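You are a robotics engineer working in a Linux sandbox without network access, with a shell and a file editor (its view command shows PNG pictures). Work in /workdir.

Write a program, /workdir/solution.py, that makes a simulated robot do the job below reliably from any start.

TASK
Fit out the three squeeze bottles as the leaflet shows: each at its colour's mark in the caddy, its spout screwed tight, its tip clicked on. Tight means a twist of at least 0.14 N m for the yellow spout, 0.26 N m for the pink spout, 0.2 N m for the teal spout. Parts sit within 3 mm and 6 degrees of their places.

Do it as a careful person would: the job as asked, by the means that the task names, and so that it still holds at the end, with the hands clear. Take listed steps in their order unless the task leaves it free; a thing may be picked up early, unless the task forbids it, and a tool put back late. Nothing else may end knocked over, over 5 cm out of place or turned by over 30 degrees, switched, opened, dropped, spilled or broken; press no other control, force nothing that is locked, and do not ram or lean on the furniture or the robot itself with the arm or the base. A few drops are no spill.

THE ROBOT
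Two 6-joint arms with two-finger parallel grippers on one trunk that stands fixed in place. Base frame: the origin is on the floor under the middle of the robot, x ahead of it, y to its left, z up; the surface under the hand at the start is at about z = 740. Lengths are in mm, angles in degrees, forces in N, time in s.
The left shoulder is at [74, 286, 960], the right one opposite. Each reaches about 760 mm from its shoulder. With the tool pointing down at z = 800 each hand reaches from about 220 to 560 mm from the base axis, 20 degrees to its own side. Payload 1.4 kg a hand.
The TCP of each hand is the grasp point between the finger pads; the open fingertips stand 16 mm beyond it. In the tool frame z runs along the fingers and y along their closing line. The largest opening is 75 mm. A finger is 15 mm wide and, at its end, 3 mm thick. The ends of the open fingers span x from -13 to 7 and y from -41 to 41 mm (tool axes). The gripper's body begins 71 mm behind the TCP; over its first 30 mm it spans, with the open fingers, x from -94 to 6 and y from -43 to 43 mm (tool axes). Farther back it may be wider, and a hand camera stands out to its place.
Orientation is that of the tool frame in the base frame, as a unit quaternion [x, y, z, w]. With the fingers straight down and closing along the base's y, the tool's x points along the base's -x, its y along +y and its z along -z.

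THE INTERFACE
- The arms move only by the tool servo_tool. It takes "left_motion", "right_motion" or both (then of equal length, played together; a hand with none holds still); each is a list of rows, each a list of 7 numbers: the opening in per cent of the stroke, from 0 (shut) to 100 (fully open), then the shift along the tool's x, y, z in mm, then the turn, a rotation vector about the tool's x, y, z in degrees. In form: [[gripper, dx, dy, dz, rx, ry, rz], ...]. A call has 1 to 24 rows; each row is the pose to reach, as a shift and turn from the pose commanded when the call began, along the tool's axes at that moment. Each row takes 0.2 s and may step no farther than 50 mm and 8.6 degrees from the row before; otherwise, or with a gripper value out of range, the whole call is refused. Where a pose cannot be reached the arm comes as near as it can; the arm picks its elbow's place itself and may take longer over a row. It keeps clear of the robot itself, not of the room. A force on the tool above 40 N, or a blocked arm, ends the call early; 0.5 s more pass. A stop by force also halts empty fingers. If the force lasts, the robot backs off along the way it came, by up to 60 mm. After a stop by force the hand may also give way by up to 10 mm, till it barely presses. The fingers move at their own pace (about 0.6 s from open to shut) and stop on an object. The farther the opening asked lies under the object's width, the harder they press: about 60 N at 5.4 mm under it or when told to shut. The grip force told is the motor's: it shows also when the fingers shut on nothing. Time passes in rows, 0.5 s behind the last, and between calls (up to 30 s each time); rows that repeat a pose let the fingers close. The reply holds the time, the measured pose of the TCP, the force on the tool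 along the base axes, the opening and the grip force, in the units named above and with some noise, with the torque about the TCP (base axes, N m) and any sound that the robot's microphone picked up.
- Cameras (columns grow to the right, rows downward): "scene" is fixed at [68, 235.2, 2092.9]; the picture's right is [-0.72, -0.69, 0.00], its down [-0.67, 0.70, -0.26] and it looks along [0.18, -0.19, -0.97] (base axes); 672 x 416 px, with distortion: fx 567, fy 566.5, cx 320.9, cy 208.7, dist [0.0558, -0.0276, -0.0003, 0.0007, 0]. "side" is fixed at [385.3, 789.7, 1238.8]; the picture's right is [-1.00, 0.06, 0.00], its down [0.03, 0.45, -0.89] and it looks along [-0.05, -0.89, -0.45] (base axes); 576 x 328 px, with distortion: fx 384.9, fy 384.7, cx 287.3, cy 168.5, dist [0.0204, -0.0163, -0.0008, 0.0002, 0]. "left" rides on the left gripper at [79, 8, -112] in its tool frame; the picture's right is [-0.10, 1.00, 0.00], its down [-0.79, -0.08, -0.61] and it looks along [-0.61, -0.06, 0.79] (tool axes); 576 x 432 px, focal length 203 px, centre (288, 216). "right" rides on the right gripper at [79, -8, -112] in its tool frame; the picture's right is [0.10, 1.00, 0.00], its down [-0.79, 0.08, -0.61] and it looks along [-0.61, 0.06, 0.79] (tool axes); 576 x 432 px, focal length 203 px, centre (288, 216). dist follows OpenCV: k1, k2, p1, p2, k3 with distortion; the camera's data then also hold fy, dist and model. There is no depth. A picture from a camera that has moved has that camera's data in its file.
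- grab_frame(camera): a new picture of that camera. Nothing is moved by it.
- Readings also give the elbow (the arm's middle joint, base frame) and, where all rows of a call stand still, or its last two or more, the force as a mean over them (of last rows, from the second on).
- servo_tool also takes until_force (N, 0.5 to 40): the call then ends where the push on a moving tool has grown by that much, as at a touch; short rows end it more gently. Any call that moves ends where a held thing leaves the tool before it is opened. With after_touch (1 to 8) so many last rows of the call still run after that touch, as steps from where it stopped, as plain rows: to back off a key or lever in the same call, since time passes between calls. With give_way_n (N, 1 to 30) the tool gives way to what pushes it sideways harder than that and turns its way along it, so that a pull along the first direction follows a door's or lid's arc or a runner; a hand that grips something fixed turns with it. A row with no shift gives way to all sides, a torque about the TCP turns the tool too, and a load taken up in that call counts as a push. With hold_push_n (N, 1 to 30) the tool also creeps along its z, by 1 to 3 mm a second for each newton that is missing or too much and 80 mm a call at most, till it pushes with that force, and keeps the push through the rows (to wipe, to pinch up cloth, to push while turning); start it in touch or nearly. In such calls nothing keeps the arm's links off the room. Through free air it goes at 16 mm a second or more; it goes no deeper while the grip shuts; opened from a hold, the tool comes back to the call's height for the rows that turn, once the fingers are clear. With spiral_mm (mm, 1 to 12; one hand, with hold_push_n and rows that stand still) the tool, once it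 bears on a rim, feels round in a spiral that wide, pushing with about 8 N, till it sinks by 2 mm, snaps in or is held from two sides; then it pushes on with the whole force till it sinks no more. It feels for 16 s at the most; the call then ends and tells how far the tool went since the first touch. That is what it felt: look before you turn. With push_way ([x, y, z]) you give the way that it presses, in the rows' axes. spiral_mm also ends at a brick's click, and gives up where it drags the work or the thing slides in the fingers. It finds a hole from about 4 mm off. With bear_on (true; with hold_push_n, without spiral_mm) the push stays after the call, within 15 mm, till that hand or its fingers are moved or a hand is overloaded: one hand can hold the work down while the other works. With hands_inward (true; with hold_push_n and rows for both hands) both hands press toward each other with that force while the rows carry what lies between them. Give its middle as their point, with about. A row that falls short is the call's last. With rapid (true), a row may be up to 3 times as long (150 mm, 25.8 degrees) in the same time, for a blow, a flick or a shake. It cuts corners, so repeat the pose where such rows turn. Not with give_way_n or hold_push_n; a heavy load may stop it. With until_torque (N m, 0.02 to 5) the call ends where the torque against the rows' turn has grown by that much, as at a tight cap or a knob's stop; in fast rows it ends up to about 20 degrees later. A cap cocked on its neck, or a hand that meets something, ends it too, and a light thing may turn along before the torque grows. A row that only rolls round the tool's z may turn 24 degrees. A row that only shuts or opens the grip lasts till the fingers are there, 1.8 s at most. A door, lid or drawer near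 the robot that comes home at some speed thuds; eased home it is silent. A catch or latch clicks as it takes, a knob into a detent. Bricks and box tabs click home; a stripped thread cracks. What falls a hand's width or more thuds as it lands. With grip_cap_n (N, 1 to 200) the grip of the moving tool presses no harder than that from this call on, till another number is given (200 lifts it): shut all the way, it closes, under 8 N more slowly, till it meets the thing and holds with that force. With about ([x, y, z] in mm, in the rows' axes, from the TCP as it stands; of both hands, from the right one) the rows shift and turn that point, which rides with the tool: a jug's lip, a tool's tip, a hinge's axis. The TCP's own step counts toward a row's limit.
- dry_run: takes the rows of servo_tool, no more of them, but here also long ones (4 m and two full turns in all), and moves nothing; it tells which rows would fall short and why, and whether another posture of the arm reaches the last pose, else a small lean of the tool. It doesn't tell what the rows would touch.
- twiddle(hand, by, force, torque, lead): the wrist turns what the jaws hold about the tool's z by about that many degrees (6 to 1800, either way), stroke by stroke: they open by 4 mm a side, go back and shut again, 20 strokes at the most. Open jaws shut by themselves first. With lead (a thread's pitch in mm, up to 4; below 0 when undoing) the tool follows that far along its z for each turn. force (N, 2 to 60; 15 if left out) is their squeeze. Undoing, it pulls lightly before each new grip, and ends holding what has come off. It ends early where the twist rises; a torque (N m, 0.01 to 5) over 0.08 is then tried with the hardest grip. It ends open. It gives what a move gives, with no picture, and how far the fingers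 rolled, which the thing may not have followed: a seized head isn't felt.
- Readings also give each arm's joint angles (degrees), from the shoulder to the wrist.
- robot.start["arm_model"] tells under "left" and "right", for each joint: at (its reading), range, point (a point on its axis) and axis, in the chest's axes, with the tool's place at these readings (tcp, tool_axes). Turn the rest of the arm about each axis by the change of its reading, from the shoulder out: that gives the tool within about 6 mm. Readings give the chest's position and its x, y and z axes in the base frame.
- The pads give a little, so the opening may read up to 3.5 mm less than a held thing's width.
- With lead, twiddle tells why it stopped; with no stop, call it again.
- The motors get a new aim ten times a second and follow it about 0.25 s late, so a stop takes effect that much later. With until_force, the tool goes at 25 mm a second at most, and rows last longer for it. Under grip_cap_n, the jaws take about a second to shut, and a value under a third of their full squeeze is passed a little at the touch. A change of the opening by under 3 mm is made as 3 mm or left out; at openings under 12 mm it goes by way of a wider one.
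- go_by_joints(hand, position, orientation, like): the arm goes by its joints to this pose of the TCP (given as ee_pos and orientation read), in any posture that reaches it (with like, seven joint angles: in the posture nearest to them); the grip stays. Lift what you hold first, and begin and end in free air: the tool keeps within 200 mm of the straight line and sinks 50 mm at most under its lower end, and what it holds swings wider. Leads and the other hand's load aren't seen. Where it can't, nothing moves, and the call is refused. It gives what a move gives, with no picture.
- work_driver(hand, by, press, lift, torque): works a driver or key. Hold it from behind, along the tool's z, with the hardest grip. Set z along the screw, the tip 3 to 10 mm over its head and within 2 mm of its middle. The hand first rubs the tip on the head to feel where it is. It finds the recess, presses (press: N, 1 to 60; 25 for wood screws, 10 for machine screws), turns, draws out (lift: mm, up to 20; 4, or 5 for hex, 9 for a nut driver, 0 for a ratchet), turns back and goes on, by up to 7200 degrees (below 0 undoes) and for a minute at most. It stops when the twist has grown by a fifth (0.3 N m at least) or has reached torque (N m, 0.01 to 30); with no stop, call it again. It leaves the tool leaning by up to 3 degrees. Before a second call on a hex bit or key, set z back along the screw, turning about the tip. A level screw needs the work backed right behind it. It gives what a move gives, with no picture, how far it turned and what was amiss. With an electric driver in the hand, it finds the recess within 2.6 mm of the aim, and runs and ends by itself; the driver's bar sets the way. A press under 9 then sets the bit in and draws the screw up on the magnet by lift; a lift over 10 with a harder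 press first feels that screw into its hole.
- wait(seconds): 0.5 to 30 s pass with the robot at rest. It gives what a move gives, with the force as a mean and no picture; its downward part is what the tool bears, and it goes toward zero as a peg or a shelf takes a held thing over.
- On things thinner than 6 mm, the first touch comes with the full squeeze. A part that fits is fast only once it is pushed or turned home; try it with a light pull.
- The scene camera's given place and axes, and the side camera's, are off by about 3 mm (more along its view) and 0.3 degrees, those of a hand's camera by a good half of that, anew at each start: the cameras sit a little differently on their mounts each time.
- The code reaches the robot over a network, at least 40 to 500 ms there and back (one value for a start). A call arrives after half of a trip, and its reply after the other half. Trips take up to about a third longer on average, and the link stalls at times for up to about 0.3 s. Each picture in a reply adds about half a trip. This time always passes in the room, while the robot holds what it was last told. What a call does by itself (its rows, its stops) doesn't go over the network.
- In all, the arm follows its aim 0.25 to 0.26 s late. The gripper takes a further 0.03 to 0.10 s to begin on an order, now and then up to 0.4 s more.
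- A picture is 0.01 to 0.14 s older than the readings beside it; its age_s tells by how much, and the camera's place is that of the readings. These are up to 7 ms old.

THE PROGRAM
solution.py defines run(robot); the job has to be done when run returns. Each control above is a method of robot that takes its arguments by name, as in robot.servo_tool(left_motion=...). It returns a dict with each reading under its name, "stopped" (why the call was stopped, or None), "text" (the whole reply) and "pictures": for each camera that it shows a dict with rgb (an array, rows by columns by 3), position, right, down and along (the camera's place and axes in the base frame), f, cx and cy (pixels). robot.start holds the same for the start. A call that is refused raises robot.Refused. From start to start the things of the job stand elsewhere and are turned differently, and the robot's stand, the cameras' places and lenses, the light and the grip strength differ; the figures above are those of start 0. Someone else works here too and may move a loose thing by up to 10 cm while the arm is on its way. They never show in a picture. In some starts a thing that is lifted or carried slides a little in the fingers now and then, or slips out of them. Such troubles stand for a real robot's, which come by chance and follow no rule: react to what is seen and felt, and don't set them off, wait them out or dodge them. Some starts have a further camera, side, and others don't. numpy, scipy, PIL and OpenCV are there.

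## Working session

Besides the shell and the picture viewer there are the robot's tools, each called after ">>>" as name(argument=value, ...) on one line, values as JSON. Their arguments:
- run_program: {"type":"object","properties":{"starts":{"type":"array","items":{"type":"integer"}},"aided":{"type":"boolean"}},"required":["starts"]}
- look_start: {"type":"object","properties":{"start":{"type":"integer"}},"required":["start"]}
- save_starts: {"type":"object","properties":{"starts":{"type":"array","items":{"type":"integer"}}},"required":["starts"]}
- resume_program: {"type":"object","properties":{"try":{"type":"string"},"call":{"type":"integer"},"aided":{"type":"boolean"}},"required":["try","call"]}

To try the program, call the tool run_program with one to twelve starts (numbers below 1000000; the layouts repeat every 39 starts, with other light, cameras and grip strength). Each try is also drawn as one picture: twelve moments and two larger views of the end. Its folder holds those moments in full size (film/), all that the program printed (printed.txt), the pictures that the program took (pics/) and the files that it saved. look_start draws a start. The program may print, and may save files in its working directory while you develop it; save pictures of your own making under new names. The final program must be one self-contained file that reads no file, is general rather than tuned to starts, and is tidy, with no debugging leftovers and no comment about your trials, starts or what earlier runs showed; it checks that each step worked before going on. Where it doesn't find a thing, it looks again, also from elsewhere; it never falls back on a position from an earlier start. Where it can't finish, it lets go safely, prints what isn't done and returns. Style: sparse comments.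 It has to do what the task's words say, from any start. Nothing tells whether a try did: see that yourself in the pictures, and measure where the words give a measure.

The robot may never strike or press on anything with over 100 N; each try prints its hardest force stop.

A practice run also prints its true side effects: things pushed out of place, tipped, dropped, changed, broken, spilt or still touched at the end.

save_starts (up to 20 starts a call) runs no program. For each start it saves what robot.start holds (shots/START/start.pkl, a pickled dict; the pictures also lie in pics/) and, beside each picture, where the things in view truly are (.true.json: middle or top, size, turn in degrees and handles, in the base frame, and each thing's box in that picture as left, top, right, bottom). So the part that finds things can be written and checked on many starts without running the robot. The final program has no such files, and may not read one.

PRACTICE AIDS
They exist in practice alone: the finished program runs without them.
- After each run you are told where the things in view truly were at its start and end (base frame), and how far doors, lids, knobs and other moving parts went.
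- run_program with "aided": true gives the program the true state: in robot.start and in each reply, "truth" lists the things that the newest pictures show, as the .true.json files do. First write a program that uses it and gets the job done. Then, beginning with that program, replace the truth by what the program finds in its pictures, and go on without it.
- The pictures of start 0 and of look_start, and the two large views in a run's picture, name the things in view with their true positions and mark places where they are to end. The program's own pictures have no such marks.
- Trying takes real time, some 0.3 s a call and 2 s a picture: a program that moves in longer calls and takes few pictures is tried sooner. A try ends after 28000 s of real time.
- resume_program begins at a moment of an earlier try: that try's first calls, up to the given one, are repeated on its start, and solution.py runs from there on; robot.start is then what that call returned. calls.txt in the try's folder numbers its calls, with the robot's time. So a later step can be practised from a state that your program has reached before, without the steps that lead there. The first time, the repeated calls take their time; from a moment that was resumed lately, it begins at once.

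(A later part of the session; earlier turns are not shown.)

```bash
cd /workdir/dev/src; cat a_geometry.py b_shapes.py c_pictures.py
```

```text
"""Fits out three squeeze bottles: bottles into the caddy, spouts screwed on, tips clicked on."""
import collections
import copy
import functools
import itertools

import cv2
import numpy as np
from scipy.spatial.transform import Rotation

rad, norm = np.radians, np.linalg.norm

# ---------------------------------------------------------------- geometry

UP = np.array([0.0, 0.0, 1.0])
DOWN = np.diag([-1.0, 1.0, -1.0])


def unit(v):
    return v / norm(v)


def cross(a, b):
    return a[..., [1, 2, 0]] * b[..., [2, 0, 1]] - a[..., [2, 0, 1]] * b[..., [1, 2, 0]]


def rot(v):
    t = norm(v)
    if t < 1e-12:
        return np.eye(3)
    k = np.array([[0, -v[2], v[1]], [v[2], 0, -v[0]], [-v[1], v[0], 0]]) / t
    return np.eye(3) + np.sin(t) * k + (1 - np.cos(t)) * k @ k


def rotvec(R):
    return Rotation.from_matrix(R).as_rotvec()


def rx(a):
    c, s = np.cos(a), np.sin(a)
    return np.array([[1, 0, 0], [0, c, -s], [0, s, c]])


def ry(a):
    c, s = np.cos(a), np.sin(a)
    return np.array([[c, 0, s], [0, 1, 0], [-s, 0, c]])


def rz(a):
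    c, s = np.cos(a), np.sin(a)
    return np.array([[c, -s, 0], [s, c, 0], [0, 0, 1]])


def pose(R, p):
    T = np.eye(4)
    T[:3, :3], T[:3, 3] = R, p
    return T


def inv(T):
    return pose(T[:3, :3].T, -T[:3, :3].T @ T[:3, 3])


def apply(T, P):
    return np.asarray(P, float) @ T[:3, :3].T + T[:3, 3]


def local(T, P):
    return (P - T[:3, 3]) @ T[:3, :3]


def shifted(T, d):
    return pose(T[:3, :3], T[:3, 3] + d)


def lifted(T, mm):
    return shifted(T, UP * mm)


def backed(T, mm):
    return shifted(T, -mm * T[:3, 2])


def bearing(v):
    return np.degrees(np.arctan2(v[1], v[0]))


def angle(u, v):
    return np.degrees(np.arccos(np.clip(u @ v, -1, 1)))


def direction(tilt, heading):
    return rz(rad(heading)) @ ry(rad(tilt)) @ UP


def frame(axis):
    """Axes with z along axis and y level."""
    return rz(np.arctan2(axis[1], axis[0])) @ ry(np.arccos(np.clip(axis[2], -1, 1)))


def attitude(heading, lean=0.0):
    """Tool axes: the camera stands behind the heading and sinks with a positive lean."""
    return rz(rad(heading)) @ ry(-rad(lean)) @ DOWN


def circle(n):
    t = np.arange(n) * 2 * np.pi / n
    return np.c_[np.cos(t), np.sin(t), np.zeros(n)]


def rectangle(a, b, z=0.0):
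    return np.array([[a, -b, z], [a, b, z], [-a, b, z], [-a, -b, z]], float)


def grid(*axes):
    return np.stack(np.meshgrid(*axes, indexing='ij'), -1).reshape(-1, len(axes)).astype(float)


def box_points(low, high, step):
    P = grid(*[np.linspace(a, b, int((b - a) / step) + 2) for a, b in zip(low, high)])
    return P[((P == low) | (P == high)).any(1)]


def box_distance(P, T, half):
    q = np.abs(T[:3, :3].T @ P.T - (T[:3, 3] @ T[:3, :3])[:, None]) - half[:, None]
    return np.sqrt((np.maximum(q, 0) ** 2).sum(0)) + np.minimum(q.max(0), 0)


def pierced(start, ends, low, high):
    """Which of the lines from start to the ends run into one of the boxes."""
    with np.errstate(divide='ignore', invalid='ignore'):
        a, b = (low[:, None] - start) / (ends - start), (high[:, None] - start) / (ends - start)
    entry = np.minimum(a, b).max(2)
    return ((entry < np.maximum(a, b).min(2)) & (entry > 0) & (entry < 1)).any(0)


def distances(A, B):
    """From each point of A to each point of B."""
    return np.sqrt(np.abs((A * A) @ np.ones((3, 1)) + (B * B) @ np.ones(3) - 2 * A @ B.T))


# ---------------------------------------------------------------- arm kinematics

SIDE = {'left': 1.0, 'right': -1.0}
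UPPER_ARM, FOREARM, WRIST_DROP = 264.0, np.array([245.0, 0.0, 60.0]), 74.0
TCP_FROM_KNUCKLE = np.array([44.0, 0.0, 166.3])
LOW = rad([-148, -88, -88, -178, -88, -118])
HIGH = rad([148, 118, 85, -2, 88, 118])


def arm_base(hand):
    return np.array([60.0, 300.0 * SIDE[hand], 960.0])


def chain(hand, a):
    """A point on each joint's axis, those axes and the tool's pose, for the joint angles a."""
    R1 = rz(a[0])
    R4 = R1 @ ry(a[1] + a[2] + a[3])
    R5 = R4 @ rx(a[4])
    R = R5 @ rz(a[5]) @ DOWN
    base = arm_base(hand)
    shoulder = base + 20 * R1[:, 0]
    elbow = shoulder + UPPER_ARM * (R1 @ ry(a[1]))[:, 2]
    wrist = elbow + R1 @ ry(a[1] + a[2]) @ FOREARM
    knuckle = wrist - WRIST_DROP * R4[:, 2]
    return (np.array([base, shoulder, elbow, wrist, knuckle, knuckle]),
            np.array([UP, R1[:, 1], R1[:, 1], R1[:, 1], R4[:, 0], R5[:, 2]]),
            pose(R, knuckle + R @ TCP_FROM_KNUCKLE))


def fk(hand, a):
    return chain(hand, a)[2]


def jacobian(hand, a, point):
    origins, axes, _ = chain(hand, a)
    return np.vstack([cross(axes, point - origins).T, axes.T])


def ik(hand, T):
    """Elbow-up joint angles for a tool pose; None where it is too far or too near."""
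    w = T[:3, 3] - T[:3, :3] @ TCP_FROM_KNUCKLE - arm_base(hand)
    yaw = np.arctan2(w[1], w[0])
    M = rz(-yaw) @ T[:3, :3] @ DOWN
    pitch = np.arctan2(M[0, 2], M[2, 2])
    r = np.hypot(w[0], w[1]) - 20 + WRIST_DROP * np.sin(pitch)
    z = w[2] + WRIST_DROP * np.cos(pitch)
    d, fore = np.hypot(r, z), norm(FOREARM)
    if not 60 < d < UPPER_ARM + fore - 0.5:
        return None
    upper = np.arctan2(r, z) - np.arccos((UPPER_ARM ** 2 + d * d - fore ** 2) / (2 * UPPER_ARM * d))
    lower = np.arctan2(FOREARM[2], FOREARM[0]) - np.arctan2(z - UPPER_ARM * np.cos(upper), r - UPPER_ARM * np.sin(upper))
    return np.array([yaw, upper, lower - upper, pitch - lower,
                     np.arcsin(np.clip(-M[1, 2], -1, 1)), np.arctan2(M[1, 0], M[1, 1])])


def leeway(a):
    """Degrees left to the nearest joint limit or to the stretched elbow."""
    if a is None:
        return -90.0
    return np.degrees(min((a - LOW).min(), (HIGH - a).min(), a[2] + rad(62)))



# ---------------------------------------------------------------- shapes of the things

TABLE, BOARD_TOP = 740.0, 749.0
SAFE_STRIP = 165.0  # how far before the board's middle things are safely on the table
BOARD_HALF = np.array([280.0, 100.0, 4.5])
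CADDY_HALF = np.array([100.0, 36.0, 18.0])
HOLE_RADIUS, HOLE_DEPTH = 22.5, 28.0
HOLES = {'pink': 0.0, 'yellow': -62.0, 'teal': 62.0}
TWIST = {'pink': 0.26, 'yellow': 0.14, 'teal': 0.2}
SHEET, SHEET_HALF = pose(rx(rad(61.1)), [0, 63, 132.5]), np.array([210.0, 151.0, 2.0])
STAND, STAND_HALF = pose(np.eye(3), [-138, 0, 770]), np.array([316.0, 441.0, 96.0])
TRUNK, TRUNK_HALF = pose(np.eye(3), [0, 0, 1100]), np.array([70.0, 200.0, 250.0])
LABEL, SPOUT_BORE = (40.3, 69.8), 14.0


class Shape:
    """A solid of revolution, as convex sections of (height, radius), with the tilts at which it can rest."""

    def __init__(self, name, sections, rests, coloured=None):
        self.name, self.rests = name, rests
        self.sections = [np.array(s, float) for s in sections]
        self.length = self.sections[-1][-1, 0]
        self.radius = self.sections[0][:, 1].max()
        self.span = np.hypot(self.length / 2, self.radius)
        self.rings = [self.surface(s, 40) for s in self.sections]
        self.coloured = [self.surface(s, 16) for s in coloured or sections]
        heights = [np.linspace(s[0, 0], s[-1, 0], int(np.ptp(s[:, 0]) / 9) + 2) for s in self.sections]
        self.cloud = np.vstack([self.surface(zip(h, np.interp(h, *s.T)), 16) for h, s in zip(heights, self.sections)])

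    @staticmethod
    def surface(profile, n):
        return np.vstack([circle(n) * r + UP * h for h, r in profile])

    def radius_at(self, h):
        return max(np.interp(h, *s.T, left=0, right=0) for s in self.sections)

    def distance(self, P):
        r, h = np.hypot(P[:, 0], P[:, 1]), P[:, 2]
        pairs = [(r - np.interp(h, *s.T), np.maximum(s[0, 0] - h, h - s[-1, 0])) for s in self.sections]
        return np.min([np.hypot(np.maximum(a, 0), np.maximum(b, 0)) + np.minimum(np.maximum(a, b), 0)
                       for a, b in pairs], 0)


BOTTLE = Shape('bottle', [[(0, 19.5), (2, 21.4), (78, 21.4), (83, 19.8), (88, 16), (90.5, 13)], [(90.5, 12.6), (103, 12.6), (105, 13.1)]], (0, 90, 180),
               coloured=[[(LABEL[0], 21.4), (LABEL[1], 21.4)]])
SPOUT = Shape('spout', [[(0, 15.8), (15, 15.9), (15.9, 15.3)], [(15.9, 6.7), (30, 5.8)], [(30, 2.8), (37, 2.8), (42, 1.5)]], (0, 90, 118))
TIP = Shape('tip', [[(0, 6.2), (17, 6.2), (18.9, 4.5)]], (0, 90, 180))


class Caddy:
    """The caddy's shape about its middle."""

    name = 'caddy'
    cloud = box_points(-CADDY_HALF, CADDY_HALF, 16)

    @staticmethod
    def distance(P):
        radial = np.hypot(np.minimum(np.abs(P[:, 0]), np.abs(np.abs(P[:, 0]) - HOLES['teal'])), P[:, 1])
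        hollow = np.minimum(HOLE_RADIUS - radial, P[:, 2] - CADDY_HALF[2] + HOLE_DEPTH)
        return np.maximum(box_distance(P, np.eye(4), CADDY_HALF), hollow)


# The fingers, as rows of (z, rear edge x, thickness); their front edge is straight.
FINGER = np.array([(15.5, -3, 2.5), (12, -6, 3.5), (5, -13, 4.3), (-10, -27, 7.3), (-25, -42, 12.6),
                   (-40, -63, 19), (-46, -78, 21.4), (-51, -92, 24), (-62, -92, 24)])
FINGER_FRONT = 6.5
PAD = ((-7.5, 0, 0), (7.5, 3, 16))
FINGERTIP_ALLOWANCE = 3.5
HAND_BOXES = [((-94, -45, -88), (7, 45, -62)), ((-75, -31, -200), (-13, 31, -88))]


def finger_points(heights, step):
    """Points on the finger of the tool's +y side, with the jaws shut."""
    rows = []
    for z in heights:
        rear, thick = (np.interp(-z, -FINGER[:, 0], FINGER[:, i]) for i in (1, 2))
        rows.append(grid(np.linspace(rear, FINGER_FRONT, int((FINGER_FRONT - rear) / step) + 2), [0, thick], [z]))
    return np.vstack(rows)


def both_fingers(P, opening):
    P = P + [0, opening / 2, 0]
    return [P, P * [1, -1, 1]]


FINGER_CLOUD = np.vstack([box_points(*PAD, 6), finger_points([5, 0], 7), finger_points([-7, -15, -24, -33, -42, -51, -62], 14)])
FINGER_PIECES = [finger_points(z, 200) for z in ([15.5, 12, 5, -10], [-10, -25, -40], [-40, -51, -62])]
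HAND_CLOUD = {hand: np.vstack([box_points(*b, 22) for b in HAND_BOXES]
                              + [box_points((72, 8 * s - 13, -136), (98, 8 * s + 13, -109), 14),
                                 box_points((-13, 8 * s - 12, -140), (72, 8 * s + 12, -118), 25)])
              for hand, s in SIDE.items()}


def hand_points(hand, opening):
    return np.concatenate(both_fingers(FINGER_CLOUD, opening) + [HAND_CLOUD[hand]])


def hand_boxes(opening):
    """The low and the high corners of boxes that cover the hand's body, its camera and the finger of the +y side."""
    boxes = HAND_BOXES + [((-13, -21, -140), (98, 21, -109))]
    boxes += [((rear, opening / 2, z), (FINGER_FRONT, opening / 2 + thick, top))
              for top, (z, rear, thick) in zip(FINGER[:-1, 0], FINGER[1:])]
    return np.transpose(boxes, (1, 0, 2))


def hand_distance(P, opening):
    """Distance from the hand, for points in its tool's axes."""
    low, high = hand_boxes(opening).transpose(0, 2, 1)[..., None]
    Q = np.array([P[:, 0], np.abs(P[:, 1]), P[:, 2]])[:, None]
    q = np.maximum(low - Q, Q - high)
    return (np.sqrt((np.maximum(q, 0) ** 2).sum(0)) + np.minimum(q.max(0), 0)).min(0)


def hand_pieces(opening):
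    """Convex pieces that make up a hand."""
    return [side for piece in FINGER_PIECES for side in both_fingers(piece, opening)] + [box_points(*b, 20) for b in HAND_BOXES]


BALL_RADII = np.array([48.0] * 6 + [42.0] * 4 + [40.0, 42.0])


def arm_balls(hand, a):
    """Centres and radii of balls that cover the arm's links."""
    (_, shoulder, elbow, wrist, knuckle, _), axes, _ = chain(hand, a)
    steps = np.arange(5)[:, None]
    return np.concatenate([shoulder + (elbow - shoulder) * steps / 4, elbow + (wrist - elbow) * (steps + 1) / 5,
                           [knuckle, knuckle + 60 * axes[4]]]), BALL_RADII


class Part:
    def __init__(self, colour, shape):
        self.colour, self.shape = colour, shape
        self.moves, self.failed = 0, []
        self.forget()

    def forget(self):
        self.T = self.on_caddy = None
        self.ends_known = self.shape is not TIP
        self.turn, self.done = 0.0, False

    def __str__(self):
        return f'{self.colour} {self.shape.name}'.strip()

    def point(self, h):
        return self.T[:3, 3] + h * self.T[:3, 2]

    @property
    def middle(self):
        return self.point(self.shape.length / 2)

    @property
    def axis(self):
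        return self.T[:3, 2]

    @property
    def tilt(self):
        return angle(self.axis, UP)


# ---------------------------------------------------------------- pictures

RED, BLUE, GREY, WOOD, TINT = np.array([[1, 0, 0], [0, 0, 1], [-1, 0, 1], [1.5, 0, -1], [-1, 2, -1]], np.float32)
COLOUR = {'yellow': np.array([0.8, 0.59, 0.08]), 'pink': np.array([0.88, 0.2, 0.42]), 'teal': np.array([0.12, 0.66, 0.72])}


class Shot:
    """A hand camera's picture with the place that it was taken from."""

    def __init__(self, picture):
        self.rgb = cv2.GaussianBlur(picture['rgb'].astype(np.float32), (0, 0), 0.6)
        U, _, V = np.linalg.svd(np.array([picture['right'], picture['down'], picture['along']]).T)
        self.T = pose(U @ V, picture['position'])
        self.f, self.centre = picture['f'], np.array([picture['cx'], picture['cy']]) - 0.5
        self.size = np.array(self.rgb.shape[1::-1])
        self.covered = np.zeros(self.rgb.shape[:2], np.uint8)
        self.solids, self.boxes, self.masks, self.found = [], [], {}, {}
        self.faintest = np.clip(4 * np.median(np.abs((self.rgb[::4, 2::4] - self.rgb[::4, :-2:4]) @ TINT)), 3.5, 9)

    @property
    def eye(self):
        return self.T[:3, 3]

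    def project(self, P):
        c = local(self.T, P)
        return self.centre + self.f * c[..., :2] / np.maximum(c[..., 2:], 1.0)

    def ray(self, uv):
        return unit(self.T[:3, :3] @ np.r_[(uv - self.centre) / self.f, 1])

    def slope(self, P, normal):
        """Pixels that each point's image moves along its normal for a millimetre along each base axis."""
        c = local(self.T, P)
        return np.c_[normal, -(normal * c[:, :2]).sum(1) / c[:, 2]] * self.f / c[:, 2:] @ self.T[:3, :3].T

    def sample(self, uv, image=None):
        uv = np.atleast_2d(uv).astype(np.float32)
        flat = uv if uv.ndim == 3 else uv[:, None]
        values = cv2.remap(self.rgb if image is None else image, flat[..., 0], flat[..., 1], cv2.INTER_LINEAR,
                           borderMode=cv2.BORDER_REPLICATE)
        return values if uv.ndim == 3 else values[:, 0]

    def in_clear(self, uv):
        inside = ((uv > 1) & (uv < self.size - 2)).all(-1)
        at = np.clip(np.round(uv).astype(int), 0, self.size - 1)
        return inside & (self.covered[at[..., 1], at[..., 0]] == 0)

    def cover(self, pieces, rim):
        """Marks what the given convex pieces of the robot hide."""
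        mask = np.zeros_like(self.covered)
        for P in pieces:
            P = P[local(self.T, P)[:, 2] > 8]
            if len(P) > 2:
                cv2.fillConvexPoly(mask, cv2.convexHull(np.clip(self.project(P), -3000, 3000).round().astype(np.int32)), 1)
        self.covered |= cv2.dilate(mask, cv2.getStructuringElement(cv2.MORPH_ELLIPSE, (2 * rim + 1,) * 2))

    def sees(self, P, but=(), rim=1.5):
        """Tells for each point whether it is in the picture, with neither robot nor known thing before it."""
        seen = self.in_clear(self.project(P)) & (local(self.T, P)[:, 2] > 20)
        for name, T, low, high in self.boxes:
            seen &= name in but or ~pierced(local(T, self.eye), local(T, P), low, high)
        for thing, T in self.solids:
            if thing in but or not seen.any():
                continue
            start, end = local(T, self.eye), local(T, P[seen])
            way = (end - start) / norm(end - start, axis=1, keepdims=True)
            middle, span = UP * thing.shape.length / 2, thing.shape.span
            along = way @ (middle - start)
            near = norm(start + way * along[:, None] - middle, axis=1) < span + rim
            if near.any():
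                steps = np.minimum(along[near, None] + np.linspace(-span, span, 15), norm(end - start, axis=1)[near, None])
                gaps = thing.shape.distance((start + way[near, None] * steps[..., None]).reshape(-1, 3))
                near[near] = gaps.reshape(-1, 15).min(1) < rim
                seen[seen] = ~near
        return seen

    def normals(self, P, along, outward):
        uv = self.project(P)
        t, out = self.project(P + 0.1 * along) - uv, self.project(P + 0.1 * outward) - uv
        n = np.c_[t[:, 1], -t[:, 0]] / (norm(t, axis=1, keepdims=True) + 1e-9)
        return n * np.sign((n * out).sum(1))[:, None]

    def edges(self, P, normal, weights, reach, least=12.0, shift=0.0):
        """Offsets along the normals to where the weighted colour falls off, and which of them were found."""
        if not len(P):
            return np.zeros(0), np.zeros(0, bool)
        steps = np.arange(-reach - 1.5, reach + 1.51, 0.5)
        uv = (self.project(P) + shift)[:, None] + steps[:, None] * normal[:, None]
        aside = normal[:, None, ::-1] * [0.9, -0.9]
        values = (sum(self.sample(uv + k * aside) for k in (-1, 0, 1)) * np.reshape(weights, (-1, 1, 3))).sum(2) / 3
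        drop, steps = values[:, :-4] - values[:, 4:], steps[2:-2]
        score = drop * self.in_clear(uv[:, 2:-2]) * np.exp(-0.5 * (steps / reach) ** 2)
        k, i = score[:, 1:-1].argmax(1) + 1, np.arange(len(P))
        before, peak, after = drop[i, k - 1], drop[i, k], drop[i, k + 1]
        offset = steps[k] + 0.25 * (before - after) / np.minimum(before - 2 * peak + after, -1e-6)
        return offset, (peak > least) & (score[i, k] > 0) & (peak >= before) & (peak >= after)

    def against(self, colour, uv):
        """Weights that bring out a colour and are blind to what lies at these pixels, in light or shade."""
        behind = self.sample(uv) + 10 if len(uv) else np.zeros((0, 3))
        behind /= norm(behind, axis=1, keepdims=True)
        weights = COLOUR[colour] - behind * (behind @ COLOUR[colour])[:, None]
        return weights * np.minimum(0.7 / (weights ** 2).sum(1, keepdims=True).clip(0.01), 2.45 / norm(weights, axis=1, keepdims=True).clip(0.1))

    def colour_mask(self, colour):
        if not self.masks:
            total = self.rgb.sum(2) + 30
            tint, warmth = self.rgb @ TINT / total, self.rgb @ -GREY / total
            usable = (self.covered == 0) & (total > 85)
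            tint -= np.median(tint[usable][::7])
            found = {'yellow': (tint > 0.065) & (warmth > 0.25), 'pink': tint < -0.28, 'teal': (tint > 0.075) & (warmth < -0.05)}
            self.masks = {name: (mask & usable).astype(np.uint8) for name, mask in found.items()}
        return self.masks[colour]


def trust(residual, scale):
    return 1 / (1 + (residual / scale) ** 2) ** 2


def polyline(corners, step):
    """Points along a level, anticlockwise outline, with their ways along it and out of it."""
    P, along = [], []
    for a, b in zip(corners, np.roll(corners, -1, 0)):
        n = max(int(norm(b - a) / step), 1)
        P.append(a + np.outer((np.arange(n) + 0.5) / n, b - a))
        along.append(np.tile(unit(b - a), (n, 1)))
    along = np.vstack(along)
    return np.vstack(P), along, cross(along, UP)


def outline(shot, shape, T):
    """Points of a part's outline in a picture, their outward normals there, and which lie on its coloured surface."""
    hulls = []
    for ring in shape.rings:
        P = apply(T, ring)
        uv = shot.project(P).astype(np.float32)
        order = cv2.convexHull(uv, returnPoints=False)[:, 0]
        hulls.append((P[order], uv[order]))
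    points, normals = [], []
    for k, (P, uv) in enumerate(hulls):
        side = np.roll(uv, -1, 0) - uv
        length = norm(side, axis=1) + 1e-6
        ends = np.cumsum(length)
        at = np.linspace(0, ends[-1], int(np.clip(ends[-1] / 1.5, 16, 140)), endpoint=False)
        i = np.searchsorted(ends, at, side='right')
        share = ((at - ends[i] + length[i]) / length[i])[:, None]
        Q, q = P[i] + share * (np.roll(P, -1, 0) - P)[i], uv[i] + share * side[i]
        free = np.ones(len(Q), bool)
        for _, other in hulls[:k] + hulls[k + 1:]:
            way = np.roll(other, -1, 0) - other
            out = np.c_[way[:, 1], -way[:, 0]] / (norm(way, axis=1, keepdims=True) + 1e-6)
            free &= (q @ out.T - (other * out).sum(1)).max(1) > 1
        points.append(Q[free])
        normals.append((np.c_[side[i, 1], -side[i, 0]] / length[i, None])[free])
    P, n = np.vstack(points), np.vstack(normals)
    if shape is not BOTTLE:
        return P, n, np.ones(len(P), bool)
    h = local(T, P)[:, 2]
    coloured = (h > LABEL[0]) & (h < LABEL[1])
    for height, sign in zip(LABEL, (-1, 1)):
        radial = circle(60) @ T[:3, :3].T
        rim = apply(T, UP * height) + radial * BOTTLE.radius
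        front = ((shot.eye - rim) * radial).sum(1) > 0.2 * norm(shot.eye - rim, axis=1)
        P = np.vstack([P, rim[front]])
        n = np.vstack([n, shot.normals(rim[front], cross(radial[front], T[:3, 2]), sign * T[:3, 2])])
        coloured = np.r_[coloured, np.ones(front.sum(), bool)]
    return P, n, coloured


def paint(shot, shape, T, corner, size):
    """The coloured surface of a part, as it would show in a window of the picture."""
    mask = np.zeros(size[::-1], np.uint8)
    for P in shape.coloured:
        uv = shot.project(apply(T, P)) - corner
        out = uv - uv.mean(0)
        uv = ((uv - 0.45 * out / (norm(out, axis=1, keepdims=True) + 1e-6)) * 8).round().astype(np.int32)
        cv2.fillConvexPoly(mask, cv2.convexHull(uv), 1, shift=3)
    h = local(T, shot.eye)[2]
    if shape is BOTTLE and not LABEL[0] < h < LABEL[1]:
        cv2.fillConvexPoly(mask, cv2.convexHull(uv[:16] if h < LABEL[0] else uv[16:]), 0, shift=3)
    return mask


def in_view(shot, part, P, n):
    """Which points of a part's outline are seen, and not against something of its own colour."""
    seen = shot.sees(P, but=(part,))
    for other, T in shot.solids:
        if other is not part and other.colour == part.colour and local(shot.T, T[:3, 3])[2] > 60 and len(P):
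            seen &= shot.sample(shot.project(P) + 2 * n, paint(shot, other.shape, T, 0, shot.size)) == 0
    return seen


def showing(shot, part, T):
    """The share of a part's outline that is in view, how many pixels just inside should show its colour, and how many do."""
    if local(shot.T, T[:3, 3])[2] < 60:
        return 0.0, 0, 0
    P, n, coloured = outline(shot, part.shape, T)
    seen = in_view(shot, part, P, n)
    inside = (shot.project(P) - 2 * n)[seen & coloured]
    if len(inside):
        inside = inside[shot.sample(inside, cv2.erode(paint(shot, part.shape, T, 0, shot.size), np.ones((3, 3)))) > 0]
    return seen.mean(), len(inside), shot.sample(inside, shot.colour_mask(part.colour)).sum() if len(inside) else 0


def overlap(shot, part, T):
    """How well a part at T covers the patch of its colour there, from 0 to 1."""
    painted = paint(shot, part.shape, T, 0, shot.size)
    free = cv2.dilate(painted, np.ones((25, 25))) & (1 - shot.covered)
    for other, place in shot.solids:
        if other is not part and other.colour == part.colour and local(shot.T, place[:3, 3])[2] > 60:
            free &= painted | 1 - cv2.dilate(paint(shot, other.shape, place, 0, shot.size), np.ones((3, 3)))
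    mask = shot.colour_mask(part.colour)
    return (painted & mask & free).sum() / (((painted | mask) & free).sum() + 1)


def moved(T, twist, about):
    R = rot(twist[3:])
    return pose(R @ T[:3, :3], about + twist[:3] + R @ (T[:3, 3] - about))


def fit_part(part, T, shots, prior, reaches=(4, 2.5, 1.5, 1.5), doubt=0.7):
    """Moves a part's outline onto the edges in the pictures; gives its pose and the share of the outline found.

    Each picture may slip by as much as its camera's place is in doubt (mm)."""
    shape, count = part.shape, 6 + 2 * len(shots)
    slips, share = np.zeros(count - 6), 0.0
    stiffness = np.repeat([(norm(shot.eye - T[:3, 3]) / shot.f / d) ** 2
                           for shot, d in zip(shots, np.broadcast_to(doubt, len(shots)))], 2)
    for reach in reaches:
        middle = apply(T, UP * shape.length / 2)
        rows, offsets, weights, tried = [], [], [], 0.0
        for i, shot in enumerate(shots):
            P, n, coloured = outline(shot, shape, T)
            seen = in_view(shot, part, P, n)
            P, n, coloured = P[seen], n[seen], coloured[seen]
            slip = slips[2 * i:2 * i + 2]
            contrast = shot.against(part.colour, shot.project(P) + slip + (reach + 1) * n)
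            offset, ok = shot.edges(P, n, np.where(coloured[:, None], contrast, BLUE), reach, shot.faintest, slip)
            g, weight = shot.slope(P[ok], n[ok]), np.where(coloured, 2.0, 0.7)
            J = np.zeros((len(g), count))
            J[:, :6], J[:, 6 + 2 * i:8 + 2 * i] = np.c_[g, cross(P[ok] - middle, g)], n[ok]
            rows.append(J)
            offsets.append(offset[ok])
            weights.append(weight[ok])
            tried += weight.sum()
        J, offset, weight = np.vstack(rows), np.concatenate(offsets), np.concatenate(weights)
        base = prior(T)
        K = np.zeros((len(base), count))
        for j, nudge in enumerate(np.diag([0.01] * 3 + [0.001] * 3)):
            K[:, j] = (prior(moved(T, nudge, middle)) - base) / nudge[j]
        held_back = K.T @ K + np.diag(np.r_[[0.01] * 3, [10.0] * 3, stiffness])
        pull, step = K.T @ base + np.r_[np.zeros(6), stiffness * slips], np.zeros(count)
        for scale in (reach, reach / 2, reach / 2):
            w = weight * trust(J @ step - offset, scale)
            step = np.linalg.solve(J.T @ (J * w[:, None]) + held_back, J.T @ (w * offset) - pull)
        share = weight @ np.exp(-0.5 * ((J @ step - offset) / 0.7) ** 2) / max(tried, 24)
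        step[3:6] -= T[:3, 2] * (step[3:6] @ T[:3, 2])
        T, slips = moved(T, step[:6], middle), slips + step[6:]
    return T, share


def calibrate_mount(shot, opening):
    """The camera's place on the hand, from the fingers' outline in a picture whose pose is given in tool axes."""
    z = np.arange(13.0, -46, -1.0)
    edge = np.c_[np.full(len(z), FINGER_FRONT), np.interp(-z, -FINGER[:, 0], FINGER[:, 2]), z]
    P = np.vstack(both_fingers(edge, opening))
    along = np.vstack([np.gradient(side, axis=0) for side in both_fingers(edge, opening)])
    outward = np.sign(P * [0, 1, 0])
    ends = np.vstack(both_fingers(grid([FINGER_FRONT], [0.6, 1.0, 1.4, 1.8], [FINGER[0, 0] - 0.5]), opening))
    rail = grid([FINGER_FRONT], np.sign(shot.eye[1]) * np.arange(5, 26, 2), [-64])
    P = np.vstack([P, ends, rail])
    along = np.vstack([along, np.tile([0, 1.0, 0], (len(ends) + len(rail), 1))])
    outward = np.vstack([outward, np.tile(UP, (len(ends) + len(rail), 1))])
    given = shot.eye.copy()
    for reach in (10, 7, 4, 3, 2, 2):
        n = shot.normals(P, along, outward)
        offset, ok = shot.edges(P, n, -RED, reach, 8.0)
        J, shift = -shot.slope(P[ok], n[ok]), np.zeros(3)
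        for scale in (reach, reach / 2):
            w = trust(J @ shift - offset[ok], scale)
            shift = np.linalg.solve(J.T @ (J * w[:, None]) + np.eye(3) / 3, J.T @ (w * offset[ok]) + (given - shot.eye) / 3)
        shot.T = shifted(shot.T, shift)
    return shot.T
```

```bash
cd /workdir/dev/src; cat d_arm.py f_parts.py g_survey.py
```

```text
# ---------------------------------------------------------------- moving an arm

FRICTION = rad([0.35, 1.2, 0.9, 0.7, 0.55, 0.55])
STICK_SLIP = rad([0.12, 0.5, 0.35, 0.15, 0.13, 0.13])
BACKLASH = rad(0.13)
STIFFNESS = np.array([80.0, 80, 80, 10, 10, 10]) * 1000
# Spread of an arm's errors: joint offsets, base shift and tilt, tool shift and turn, and the joints' passing play.
ARM_SPREAD = np.r_[rad([2.0] * 6), [6.0] * 3, rad([0.3] * 2), [1.5] * 3, rad([0.6] * 3), rad([0.16] * 6)]
LEVER_LENGTHS = np.array([500.0, 550, 400, 240, 180, 120])
PAD_MIDDLE = np.array([0.0, 0.0, 9.0])


class Trouble(Exception):
    """A step went wrong; the scene has to be looked at again."""


class Shifted(Trouble):
    """A part lies a little otherwise than planned for."""


def between(A, B, step, turn=7.0):
    """Poses on the straight way from A to B."""
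    shift, spin = B[:3, 3] - A[:3, 3], rotvec(B[:3, :3] @ A[:3, :3].T)
    n = int(max(norm(shift) / step, np.degrees(norm(spin)) / turn)) + 1
    return [pose(rot(spin * s) @ A[:3, :3], A[:3, 3] + shift * s) for s in np.arange(1, n + 1) / n]


def search_way(from_start, from_goal, free):
    """Grows ways from both ends at random till two of them can be joined."""
    random = np.random.default_rng(0)
    ends = np.array([from_start[0][0], from_goal[0][0]])
    for ways, others in [(from_start, from_goal), (from_goal, from_start)] * 400:
        aim = random.uniform(ends.min(0) - rad([35, 50, 40, 40, 40, 30]), ends.max(0) + rad([35, 0, 20, 40, 40, 30]))
        way = min(ways, key=lambda way: norm(way[-1] - aim))
        a = way[-1] + (aim - way[-1]) * min(1, 0.5 / norm(aim - way[-1]))
        if leeway(a) > 1 and free(way[-1], a):
            ways.append(way + [a])
            other = min(others, key=lambda way: norm(way[-1] - a))
            if free(a, other[-1]):
                return (ways[-1] + other[::-1])[::1 if ways is from_start else -1][1:]
    return None


class Arm:
    def __init__(self, world, hand, error):
        self.world, self.hand, self.error = world, hand, error
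        self.aim = self.read()
        self.opening = 75.0
        self.held = self.grasp = self.steadies = None
        self.lag = {1: FRICTION.copy(), -1: -FRICTION}
        self.last_way = np.zeros(6)
        self.seen_at = self.joints
        self.camera = self.given_camera = self.blank = None

    def reading(self, name):
        return np.array(self.world.reply[f'{self.hand}_{name}'], float)

    def read(self):
        return pose(Rotation.from_quat(self.reading('orientation')).as_matrix(), self.reading('ee_pos'))

    @property
    def joints(self):
        a = ik(self.hand, self.read())
        if a is None:
            q, s = self.reading('joint angles'), SIDE[self.hand]
            a = rad([-s * q[0], q[1], q[3] - 90, q[4] - 90, s * (q[5] - 90), s * q[6]])
        return a - BACKLASH * self.last_way

    @property
    def width(self):
        return float(self.reading('gripper_width'))

    @property
    def engaged(self):
        return self.held or self.steadies

    def tool(self, a=None, error=None):
        """The tool's true pose."""
        e = self.error if error is None else error
        T = fk(self.hand, (self.joints if a is None else a) + e[:6] + e[17:])
        return moved(T, np.r_[e[6:11], 0], arm_base(self.hand)) @ pose(rot(e[14:17]), e[11:14])

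    def solve(self, T):
        """The joint angles that bring the tool truly to T, or None."""
        e, base = self.error, arm_base(self.hand)
        a = ik(self.hand, inv(moved(np.eye(4), np.r_[e[6:11], 0], base)) @ T @ inv(pose(rot(e[14:17]), e[11:14])))
        return None if a is None else a - e[:6] - e[17:]

    def body(self, a=None, width=None):
        """What the other arm has to keep clear of."""
        a = self.joints if a is None else a
        return *arm_balls(self.hand, a), self.tool(a), width or self.width

    def levers(self, a, point):
        """How a point of the tool shifts and turns with each joint."""
        a = a + self.error[:6]
        return jacobian(self.hand, a, apply(fk(self.hand, a), point))

    def send(self, aims, **options):
        """Plays poses as rows; tells whether all of them ran."""
        if self.aim is None:
            self.regain()
        dense = []
        for T in aims:
            dense += between(dense[-1] if dense else self.aim, T, 48, 8.4)
        while dense:
            part, dense = dense[:24], dense[24:]
            steps = [inv(self.aim) @ T for T in part]
            rows = [[self.opening / 0.75, *D[:3, 3].tolist(), *np.degrees(rotvec(D[:3, :3])).tolist()] for D in steps]
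            reply = self.world.call('servo_tool', **{self.hand + '_motion': rows}, **options)
            self.aim = part[-1]
            if reply['stopped'] or any('out of reach' in key for key in reply):
                note('STOPPED', reply['stopped'], [v for key, v in reply.items() if 'out of reach' in key])
                self.aim = None
                return False
        return True

    def regain(self):
        """After a stop the commanded pose is unknown: gives it anew."""
        T = self.read()
        self.world.call('go_by_joints', hand=self.hand, position=T[:3, 3].tolist(),
                        orientation=Rotation.from_matrix(T[:3, :3]).as_quat().tolist())
        self.aim = T

    def follow(self, path, rest=3, learn=True, press=0.0):
        """Moves through joint angles, each joint led by as much as its friction holds it back.

        The soft joints are led on farther so as to press down by so many newtons (one value, or one a row)."""
        if self.aim is None:
            self.regain()
        start = self.joints
        turned, way, aims = start.copy(), np.zeros(6), []
        idle = start + BACKLASH * self.last_way + (self.lag[1] + self.lag[-1]) / 2
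        for a, force in zip(path, np.broadcast_to(press, len(path))):
            moving = np.abs(a - turned) > rad(0.12)
            way[moving], turned[moving] = np.sign(a - turned)[moving], a[moving]
            led = np.where(way == 0, idle, turned + np.where(way > 0, self.lag[1], self.lag[-1]) + BACKLASH * way)
            if force:
                led = led - force * self.levers(a, PAD_MIDDLE)[2] / STIFFNESS
            aims.append(fk(self.hand, np.clip(led, LOW, HIGH)))
        if not self.send(aims + aims[-1:] * rest):
            raise Trouble(f'the {self.hand} arm was stopped')
        stirred = np.abs(self.joints - start) > rad(0.1)
        self.last_way = np.where(stirred & (way != 0), way, self.last_way)
        if learn and rest > 1 and not (self.held and self.held.shape is Caddy):
            short = turned - self.joints
            for s in (1, -1):
                change = np.where(stirred, 0.35 * short, s * rad(0.15)) * (way == s)
                self.lag[s] = s * np.clip(s * (self.lag[s] + change), 0.1 * FRICTION, 2.5 * FRICTION)

    def straight(self, A, B, step):
        """Joint angles on the straight way from A to B, as far as the arm reaches."""
        return list(itertools.takewhile(lambda a: leeway(a) > -1, map(self.solve, between(A, B, step))))

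    def line(self, T, step, partly=False):
        path = self.straight(self.tool(), T, step)
        if not partly and leeway(self.solve(T)) <= -1:
            raise Trouble('a straight move is out of reach')
        if path:
            self.follow(path)

    def bear(self, *forces):
        """Stays where it is and presses down by these forces in turn."""
        self.follow([self.joints] * len(forces), rest=2, learn=False, press=forces)

    def route(self, start, goal, room):
        """Joint angles by which the arm, with what it holds, gets from start to goal clear of everything."""
        other = self.world.other(self)
        given = dict(but=(self.held, other.held), opening=max(self.width, 0 if self.held else self.opening),
                     beside=other.body(), load=self.held and apply(self.grasp, self.held.shape.cloud))
        ends = [(a, self.world.gaps(self, a, **given) - 1) for a in (start, goal)]
        ends = [(a, np.minimum(gaps, max(gaps.min(), 0) + room / 3)) for a, gaps in ends]

        def free(a, b):
            sweep, share, spare = np.abs(b - a) @ LEVER_LENGTHS + 1, 0.0, 0.0
            while share < 1:
                share = min(share + max(spare, 24) / sweep, 1.0)
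                q = a + (b - a) * share
                need = np.minimum(*[gaps + np.degrees(np.abs(q - end).max()) * room / 30 for end, gaps in ends])
                spare = (self.world.gaps(self, q, **given) - np.minimum(need, room)).min()
                if spare < 0:
                    return False
            return True

        def raised(a):
            T = self.tool(a)
            above = [self.solve(W) for W in (lifted(T, 40), backed(T, 50), lifted(T, 90), lifted(T, 150))]
            folded = [a + rad([0, -t, t / 2, t / 2, 0, 0]) for t in (12, 25, 45)] + [a - rad([0, t, 0, 0, 0, 0]) for t in (12, 25)]
            return [a] + [q for q in above + folded if leeway(q) > 1 and free(a, q)]

        if free(start, goal):
            return [goal]
        near_start, near_goal = raised(start), raised(goal)
        for a, b in sorted(itertools.product(near_start, near_goal), key=lambda p: norm(p[0] - start) + norm(p[1] - goal)):
            if free(a, b):
                return [a, b, goal]
        return search_way([[start, a] for a in near_start], [[goal, b] for b in near_goal], free) if room < 10 else None

    def travel(self, goal):
        stops = self.route(self.joints, goal, 18)
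        if not stops and self.world.other(self).park(insist=False):
            stops = self.route(self.joints, goal, 18)
        stops = stops or self.route(self.joints, goal, 7)
        if not stops:
            note('NO WAY', np.degrees(self.joints), np.degrees(goal))
            raise Trouble(f'no free way for the {self.hand} arm')
        self.pass_through(stops, 3)

    def pass_through(self, stops, rest):
        path = [self.joints]
        for b in stops:
            a = path[-1]
            ends = np.array([fk(self.hand, q)[:3, 3] for q in np.linspace(a, b, 6)])
            n = max(norm(np.diff(ends, axis=0), axis=1).sum() / (22 if self.held else 30), np.degrees(norm(b - a)) / 6)
            if n > 0.01:
                s = np.linspace(0, 1, int(n) + 3)[1:]
                path += [a + (b - a) * share for share in (s + s * s * (3 - 2 * s)) / 2]
        self.follow(path[1:] or path, rest)

    def park(self, insist=True):
        """Folds a free arm out of the way, after the other one if need be; tells whether it moved."""
        goal = rad([40 * SIDE[self.hand], 0, 0, -10, 0, 0])
        if self.engaged or np.abs(self.joints - goal).max() < rad(5):
            return False
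        stops = self.route(self.joints, goal, 18)
        if not stops and insist and self.world.other(self).park(insist=False):
            return self.park(insist=False)
        stops = stops or self.route(self.joints, goal, 7)
        if stops:
            self.pass_through(stops, 1)
        return bool(stops)

    def settle(self, T, within, point=PAD_MIDDLE, way=UP, along=1.0, tries=5):
        """Works a point of the tool toward its place at the pose T; gives the miss that is left.

        A miss along the given way counts only by the share along, and a turn about the upright hardly at all."""
        W = np.diag([1.0, 1, 1, 20, 20, 8])
        W[:3, :3] -= (1 - along) * np.outer(way, way)
        for left in range(tries, -1, -1):
            now, a = self.tool(), self.joints
            miss = W @ np.r_[apply(T, point) - apply(now, point), rotvec(T[:3, :3] @ now[:3, :3].T)]
            if not left or max(norm(miss[:3]), norm(miss[3:]) - 0.2) < within:
                break
            J, options = W @ self.levers(a, point), []
            for chosen in list(itertools.product((0, 1), repeat=6))[1:]:
                step = np.linalg.solve((J * chosen).T @ (J * chosen) + 20 * np.eye(6), (J * chosen).T @ miss)
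                if (np.abs(step) > rad(0.12)).sum() == sum(chosen):
                    options.append((norm(J @ step - miss) ** 2 + norm(J * STICK_SLIP * chosen) ** 2, step))
            if not options:
                break
            step = min(options, key=lambda o: o[0])[1]
            self.follow([a + step * share for share in ((0.5, 1) if np.abs(step).max() > rad(0.8) else (1,))], rest=2)
        return norm(miss[:3])

    def grip(self, opening, **options):
        if self.aim is None:
            self.regain()
        self.opening = opening
        self.send([self.aim] * 2, **options)
        return self.width

    def release(self, opening, retreat):
        self.grip(min(opening, 75.0))
        self.steadies = None
        self.line(backed(self.tool(), retreat), 7, partly=True)


# ---------------------------------------------------------------- finding the parts

AXES = [direction(tilt, heading) for tilt in (0, 25, 45, 60, 75, 90, 105, 118, 135, 155, 180)
        for heading in np.linspace(0, 360, max(int(20 * np.sin(rad(tilt))), 1), endpoint=False)]
FACE_AREA = {BOTTLE: (250, 2200), SPOUT: (380, 1500), TIP: (70, 450)}


class Blob:
    """A patch of one colour in a picture."""

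    def __init__(self, shot, pixels):
        self.shot, self.pixels, self.uv = shot, pixels, pixels.mean(0)
        self.ray = shot.ray(self.uv)
        self.whole = shot.in_clear(pixels[:, None] + 2 * circle(4)[:, :2]).mean() > 0.985

    def area(self, point):
        """Square millimetres that it covers across the line of sight, if it lies at that point."""
        return len(self.pixels) * local(self.shot.T, point)[2] ** 3 / norm(point - self.shot.eye) / self.shot.f ** 2

    def miss(self, point):
        return norm(cross(point - self.shot.eye, self.ray))


def blobs_of(world, shot, colour):
    mask = shot.colour_mask(colour).copy()
    for part in world.parts.values():
        if part.colour == colour and part.T is not None and local(shot.T, part.middle)[2] > 40:
            mask &= 1 - cv2.dilate(paint(shot, part.shape, part.T, 0, shot.size), np.ones((5, 5)))
    C = world.places['caddy']
    mark = apply(C, grid(HOLES[colour] + np.array([-19, 19]), [-CADDY_HALF[1]], [-11, 11]))
    if local(C, shot.eye)[1] < -CADDY_HALF[1] and (local(shot.T, mark)[:, 2] > 20).all():
        window = cv2.fillConvexPoly(np.zeros_like(mask), cv2.convexHull(shot.project(mark).round().astype(np.int32)), 1)
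        mask &= 1 - cv2.dilate(window, np.ones((3, 3)))
    count, labels, stats, _ = cv2.connectedComponentsWithStats(cv2.morphologyEx(mask, cv2.MORPH_CLOSE, np.ones((3, 3))))
    found = []
    for i in range(1, count):
        x, y, w, h, area = stats[i]
        if 10 <= area < 20000:
            found.append(Blob(shot, np.argwhere(labels[y:y + h, x:x + w] == i)[:, ::-1] + [x, y]))
    return [blob for blob in found if blob.ray[2] < -0.25]


def crossing(eyes, rays):
    across = [np.eye(3) - np.outer(ray, ray) for ray in rays]
    return np.linalg.solve(sum(across) + 1e-9 * np.eye(3), sum(A @ eye for A, eye in zip(across, eyes)))


def sightings(world, blobs):
    """Points where the rays of blobs from several pictures meet, each with those blobs."""
    groups = {}
    for a, b in itertools.combinations(blobs, 2):
        if a.shot is b.shot or angle(a.ray, b.ray) < 8:
            continue
        point = crossing([a.shot.eye, b.shot.eye], [a.ray, b.ray])
        slack = 3 + 0.28 * np.sqrt(a.area(point).clip(0))
        if not (TABLE - 5 < point[2] < 930 and 170 < point[0] < 800 and abs(point[1]) < 620) or a.miss(point) > slack / 2:
            continue
        group = tuple(c for c in blobs if c.miss(point) < slack and c.area(point) > 25)
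        if len({c.shot for c in group}) > 1:
            groups[group] = crossing([c.shot.eye for c in group], [c.ray for c in group])
    found, used = [], set()
    for group in sorted(groups, key=lambda g: (-len(g), sum(c.miss(groups[g]) for c in g))):
        on_leaflet = box_distance(groups[group][None], world.places['leaflet'] @ SHEET, SHEET_HALF + [5, 5, 9])[0] < 5
        if len(set(group) - used) > 1 and not on_leaflet:
            found.append((groups[group], group))
        used |= set(group)
    return found


def likeness(shape, T, views):
    """How well a part at T matches its blobs, each shifted onto it, and the shift in space that would need."""
    overlaps, aims = [], []
    middle = apply(T, shape.coloured[0].mean(0))
    for blob, corner, window in views:
        shift = np.zeros(2)
        for final in (False, True):
            mask = paint(blob.shot, shape, T, corner - shift, np.array(window.shape[::-1]))
            m = cv2.moments(mask, True)
            if not final and m['m00']:
                shift = blob.uv - corner - np.array([m['m10'], m['m01']]) / m['m00']
        overlaps.append((mask & window).sum() / (mask | window).sum())
        aims.append(blob.shot.ray(blob.shot.project(middle) + shift))
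    return np.mean(overlaps), crossing([view[0].shot.eye for view in views], aims) - middle


def recognise(world, part, point, blobs):
    """The part's best pose at a sighting, with a score from 0 to 1."""
    shape = part.shape
    ranked = sorted(blobs, key=lambda b: (not b.whole, -len(b.pixels) * b.area(point)))
    if not FACE_AREA[shape][0] < ranked[0].area(point) < FACE_AREA[shape][1]:
        return 0.0, None
    chosen = [ranked[0]]
    while len(chosen) < 5:
        others = [b for b in ranked if all(b.shot is not c.shot for c in chosen) and b.area(point) > FACE_AREA[shape][0] / 2]
        novelty = [min(angle(b.ray, c.ray) for c in chosen) * len(b.pixels) ** 0.5 * (1 if b.whole else 0.15) for b in others]
        if not others or len(chosen) > 1 and max(novelty) < 60:
            break
        chosen.append(others[np.argmax(novelty)])
    if len(chosen) < 2:
        return 0.0, None
    views = []
    for blob in chosen:
        half = int(np.abs(blob.pixels - blob.uv).max() * 1.5) + 6
        corner, window = blob.uv.round().astype(int) - half, np.zeros((2 * half, 2 * half), np.uint8)
        window[tuple((blob.pixels - corner).T[::-1])] = 1
        views.append((blob, corner, window))
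    guesses = []
    for axis in AXES:
        T = pose(frame(axis), point - axis * shape.coloured[0][:, 2].mean())
        overlap, shift = likeness(shape, T, views)
        guesses.append((overlap, shifted(T, shift)))
    guesses.sort(key=lambda g: -g[0])
    shots, tried, best = list(dict.fromkeys(b.shot for b in chosen + ranked))[:7], [], (0.0, None)
    for overlap, T in guesses:
        if len(tried) == 4 or overlap < max(0.4, guesses[0][0] - 0.15):
            break
        if any(angle(T[:3, 2], axis) < 50 for axis in tried):
            continue
        tried.append(T[:3, 2])
        T, _ = fit_part(part, T, shots, lambda T: np.zeros(1), (3, 2))
        afloat = abs(world.ground(apply(T, shape.cloud), but=('leaflet',)).min())
        T, share = fit_part(part, T, shots, world.resting(part, T, tilt=world.rest_tilt(part, T)), (2, 2, 1.5))
        score = (likeness(shape, T, views)[0] + share) / 2 - 0.02 * max(afloat - 3, 0)
        score -= 0.06 * (shape is not TIP and T[2, 2] < -0.9)
        note('   cand', part, likeness(shape, T, views)[0], share, afloat, angle(T[:3, 2], UP))
        best = max(best, (score, T), key=lambda b: b[0])
    return best


def find_parts(world, shots, least):
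    """Looks in the pictures for the parts whose places are unknown."""
    for colour in HOLES:
        missing = [part for part in world.parts.values() if part.colour == colour and part.T is None]
        if not missing:
            continue
        seen = sightings(world, [blob for shot in shots for blob in blobs_of(world, shot, colour)])[:8]
        options = [(*recognise(world, part, *sighting), part, sighting[0], len(sighting[1]))
                   for part in missing for sighting in seen]
        taken = []
        for score, T, part, point, count in sorted(options, key=lambda o: -o[0] - 0.02 * min(o[4], 5)):
            if score > least and part.T is None and all(norm(point - other) > 15 for other in taken):
                part.T, part.score = T, score
                taken.append(point)


# ---------------------------------------------------------------- looking round

# The left hand's lookouts as x, y, z, heading and lean; the right hand's are their mirror images.
LOOKOUTS = [(270, 110, 975, -10, -5), (290, 340, 985, 15, 0), (400, 340, 965, 5, 15), (400, 230, 955, -50, 10),
            (385, 110, 960, -5, 20)]
FURTHER_LOOKOUTS = [(320, 200, 950, -90, 0), (330, 380, 950, 70, 0), (440, 160, 960, 30, 20), (250, 260, 940, 0, -10),
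                    (400, 30, 975, -45, 30)]


def look_round(world, lookouts):
    shots = []
    for arm in sorted(world.arms.values(), key=lambda arm: abs(arm.tool()[1, 3])):
        side = SIDE[arm.hand]
        if arm.engaged:
            continue
        world.other(arm).park()
        for x, y, z, heading, lean in lookouts:
            a = arm.solve(pose(attitude(heading * side, lean), [x, y * side, z]))
            if leeway(a) > 1 and world.gap(arm, a) > 20 and arm.route(arm.joints, a, 18):
                arm.travel(a)
                shots.append(world.snap(arm))
    return shots


def find_furniture(world, shots):
    world.find_board(shots)
    for shot in shots + shots:
        world.locate(shot)
    world.find_leaflet(shots)


def fit_caddy(world, shots):
    """Moves the caddy onto the edges near it; gives the share of its outline that they show."""
    for shot in shots + shots:
        world.locate(shot, reach=8)
    found, seen = np.sum([shot.found['caddy'] for shot in shots], 0)
    note('  caddy check', found, seen)
    return found / (seen + 1)


def find_caddy(world, shots):
    """Finds the caddy anew, unless the pictures show it about where it was."""
    share, kept = -1.0, None
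    if world.places['caddy'] is not None:
        before = world.remember()
        world.loosen('caddy', 5, 4)
        share, kept = fit_caddy(world, shots), world.remember()
        if share > 0.35:
            return
        world.restore(before)
    world.find_caddy(shots)
    if fit_caddy(world, shots) < share + 0.1:
        return world.restore(kept)
    world.station, world.marks_read = None, False
    world.level_caddy()


def confirmed(shots, part, T):
    """How much of a part at T shows its colour; 0.5 where the pictures hardly show that place."""
    _, probed, coloured = np.sum([showing(shot, part, T) for shot in shots], 0)
    return (coloured + 3) / (probed + 6)


def check_parts(world, shots):
    """Forgets the parts that are not where they were, and notes those that have come into their places."""
    for part in world.parts.values():
        supported = part.shape is BOTTLE or world.under(part).on_caddy is not None
        if part.T is not None and part.on_caddy is None:
            part.T, _ = fit_part(part, part.T, shots, world.resting(part, part.T, 3, world.rest_tilt(part, part.T)), (3, 2, 1.5))
        if part.T is not None: note('  check', part, confirmed(shots, part, part.T))
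        if part.T is not None and (confirmed(shots, part, part.T) < 0.35 or part.on_caddy is not None and not supported):
            part.forget()
        if part.T is None and supported:
            T = max(seat_of(world, part), home_of(world, part), key=lambda T: confirmed(shots, part, T))
            note('  check seat', part, confirmed(shots, part, T))
            if confirmed(shots, part, T) > 0.65:
                world.fix(part, T)
        for shot in shots:
            world.note_solids(shot)


def survey(world):
    """Looks round till everything is found."""
    shots = [world.snap(arm) for arm in world.arms.values()]
    for lookouts, least in (LOOKOUTS, 0.48), (FURTHER_LOOKOUTS, 0.36):
        shots += look_round(world, lookouts)
        if world.places['board'] is None:
            find_furniture(world, shots)
        find_caddy(world, shots)
        for shot in shots:
            world.locate(shot, reach=4)
        world.marks_read = world.marks_read or world.read_marks(shots)
        check_parts(world, shots)
        find_parts(world, shots, least)
        missing = [str(part) for part in world.parts.values() if part.T is None] + ['caddy\'s marks'] * (not world.marks_read)
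        note('SURVEY', missing, compare(world, REC[0]) if REC[0] and REC[0].truth else '')
        if not missing:
            return
    print('Not found:', ', '.join(missing))
```

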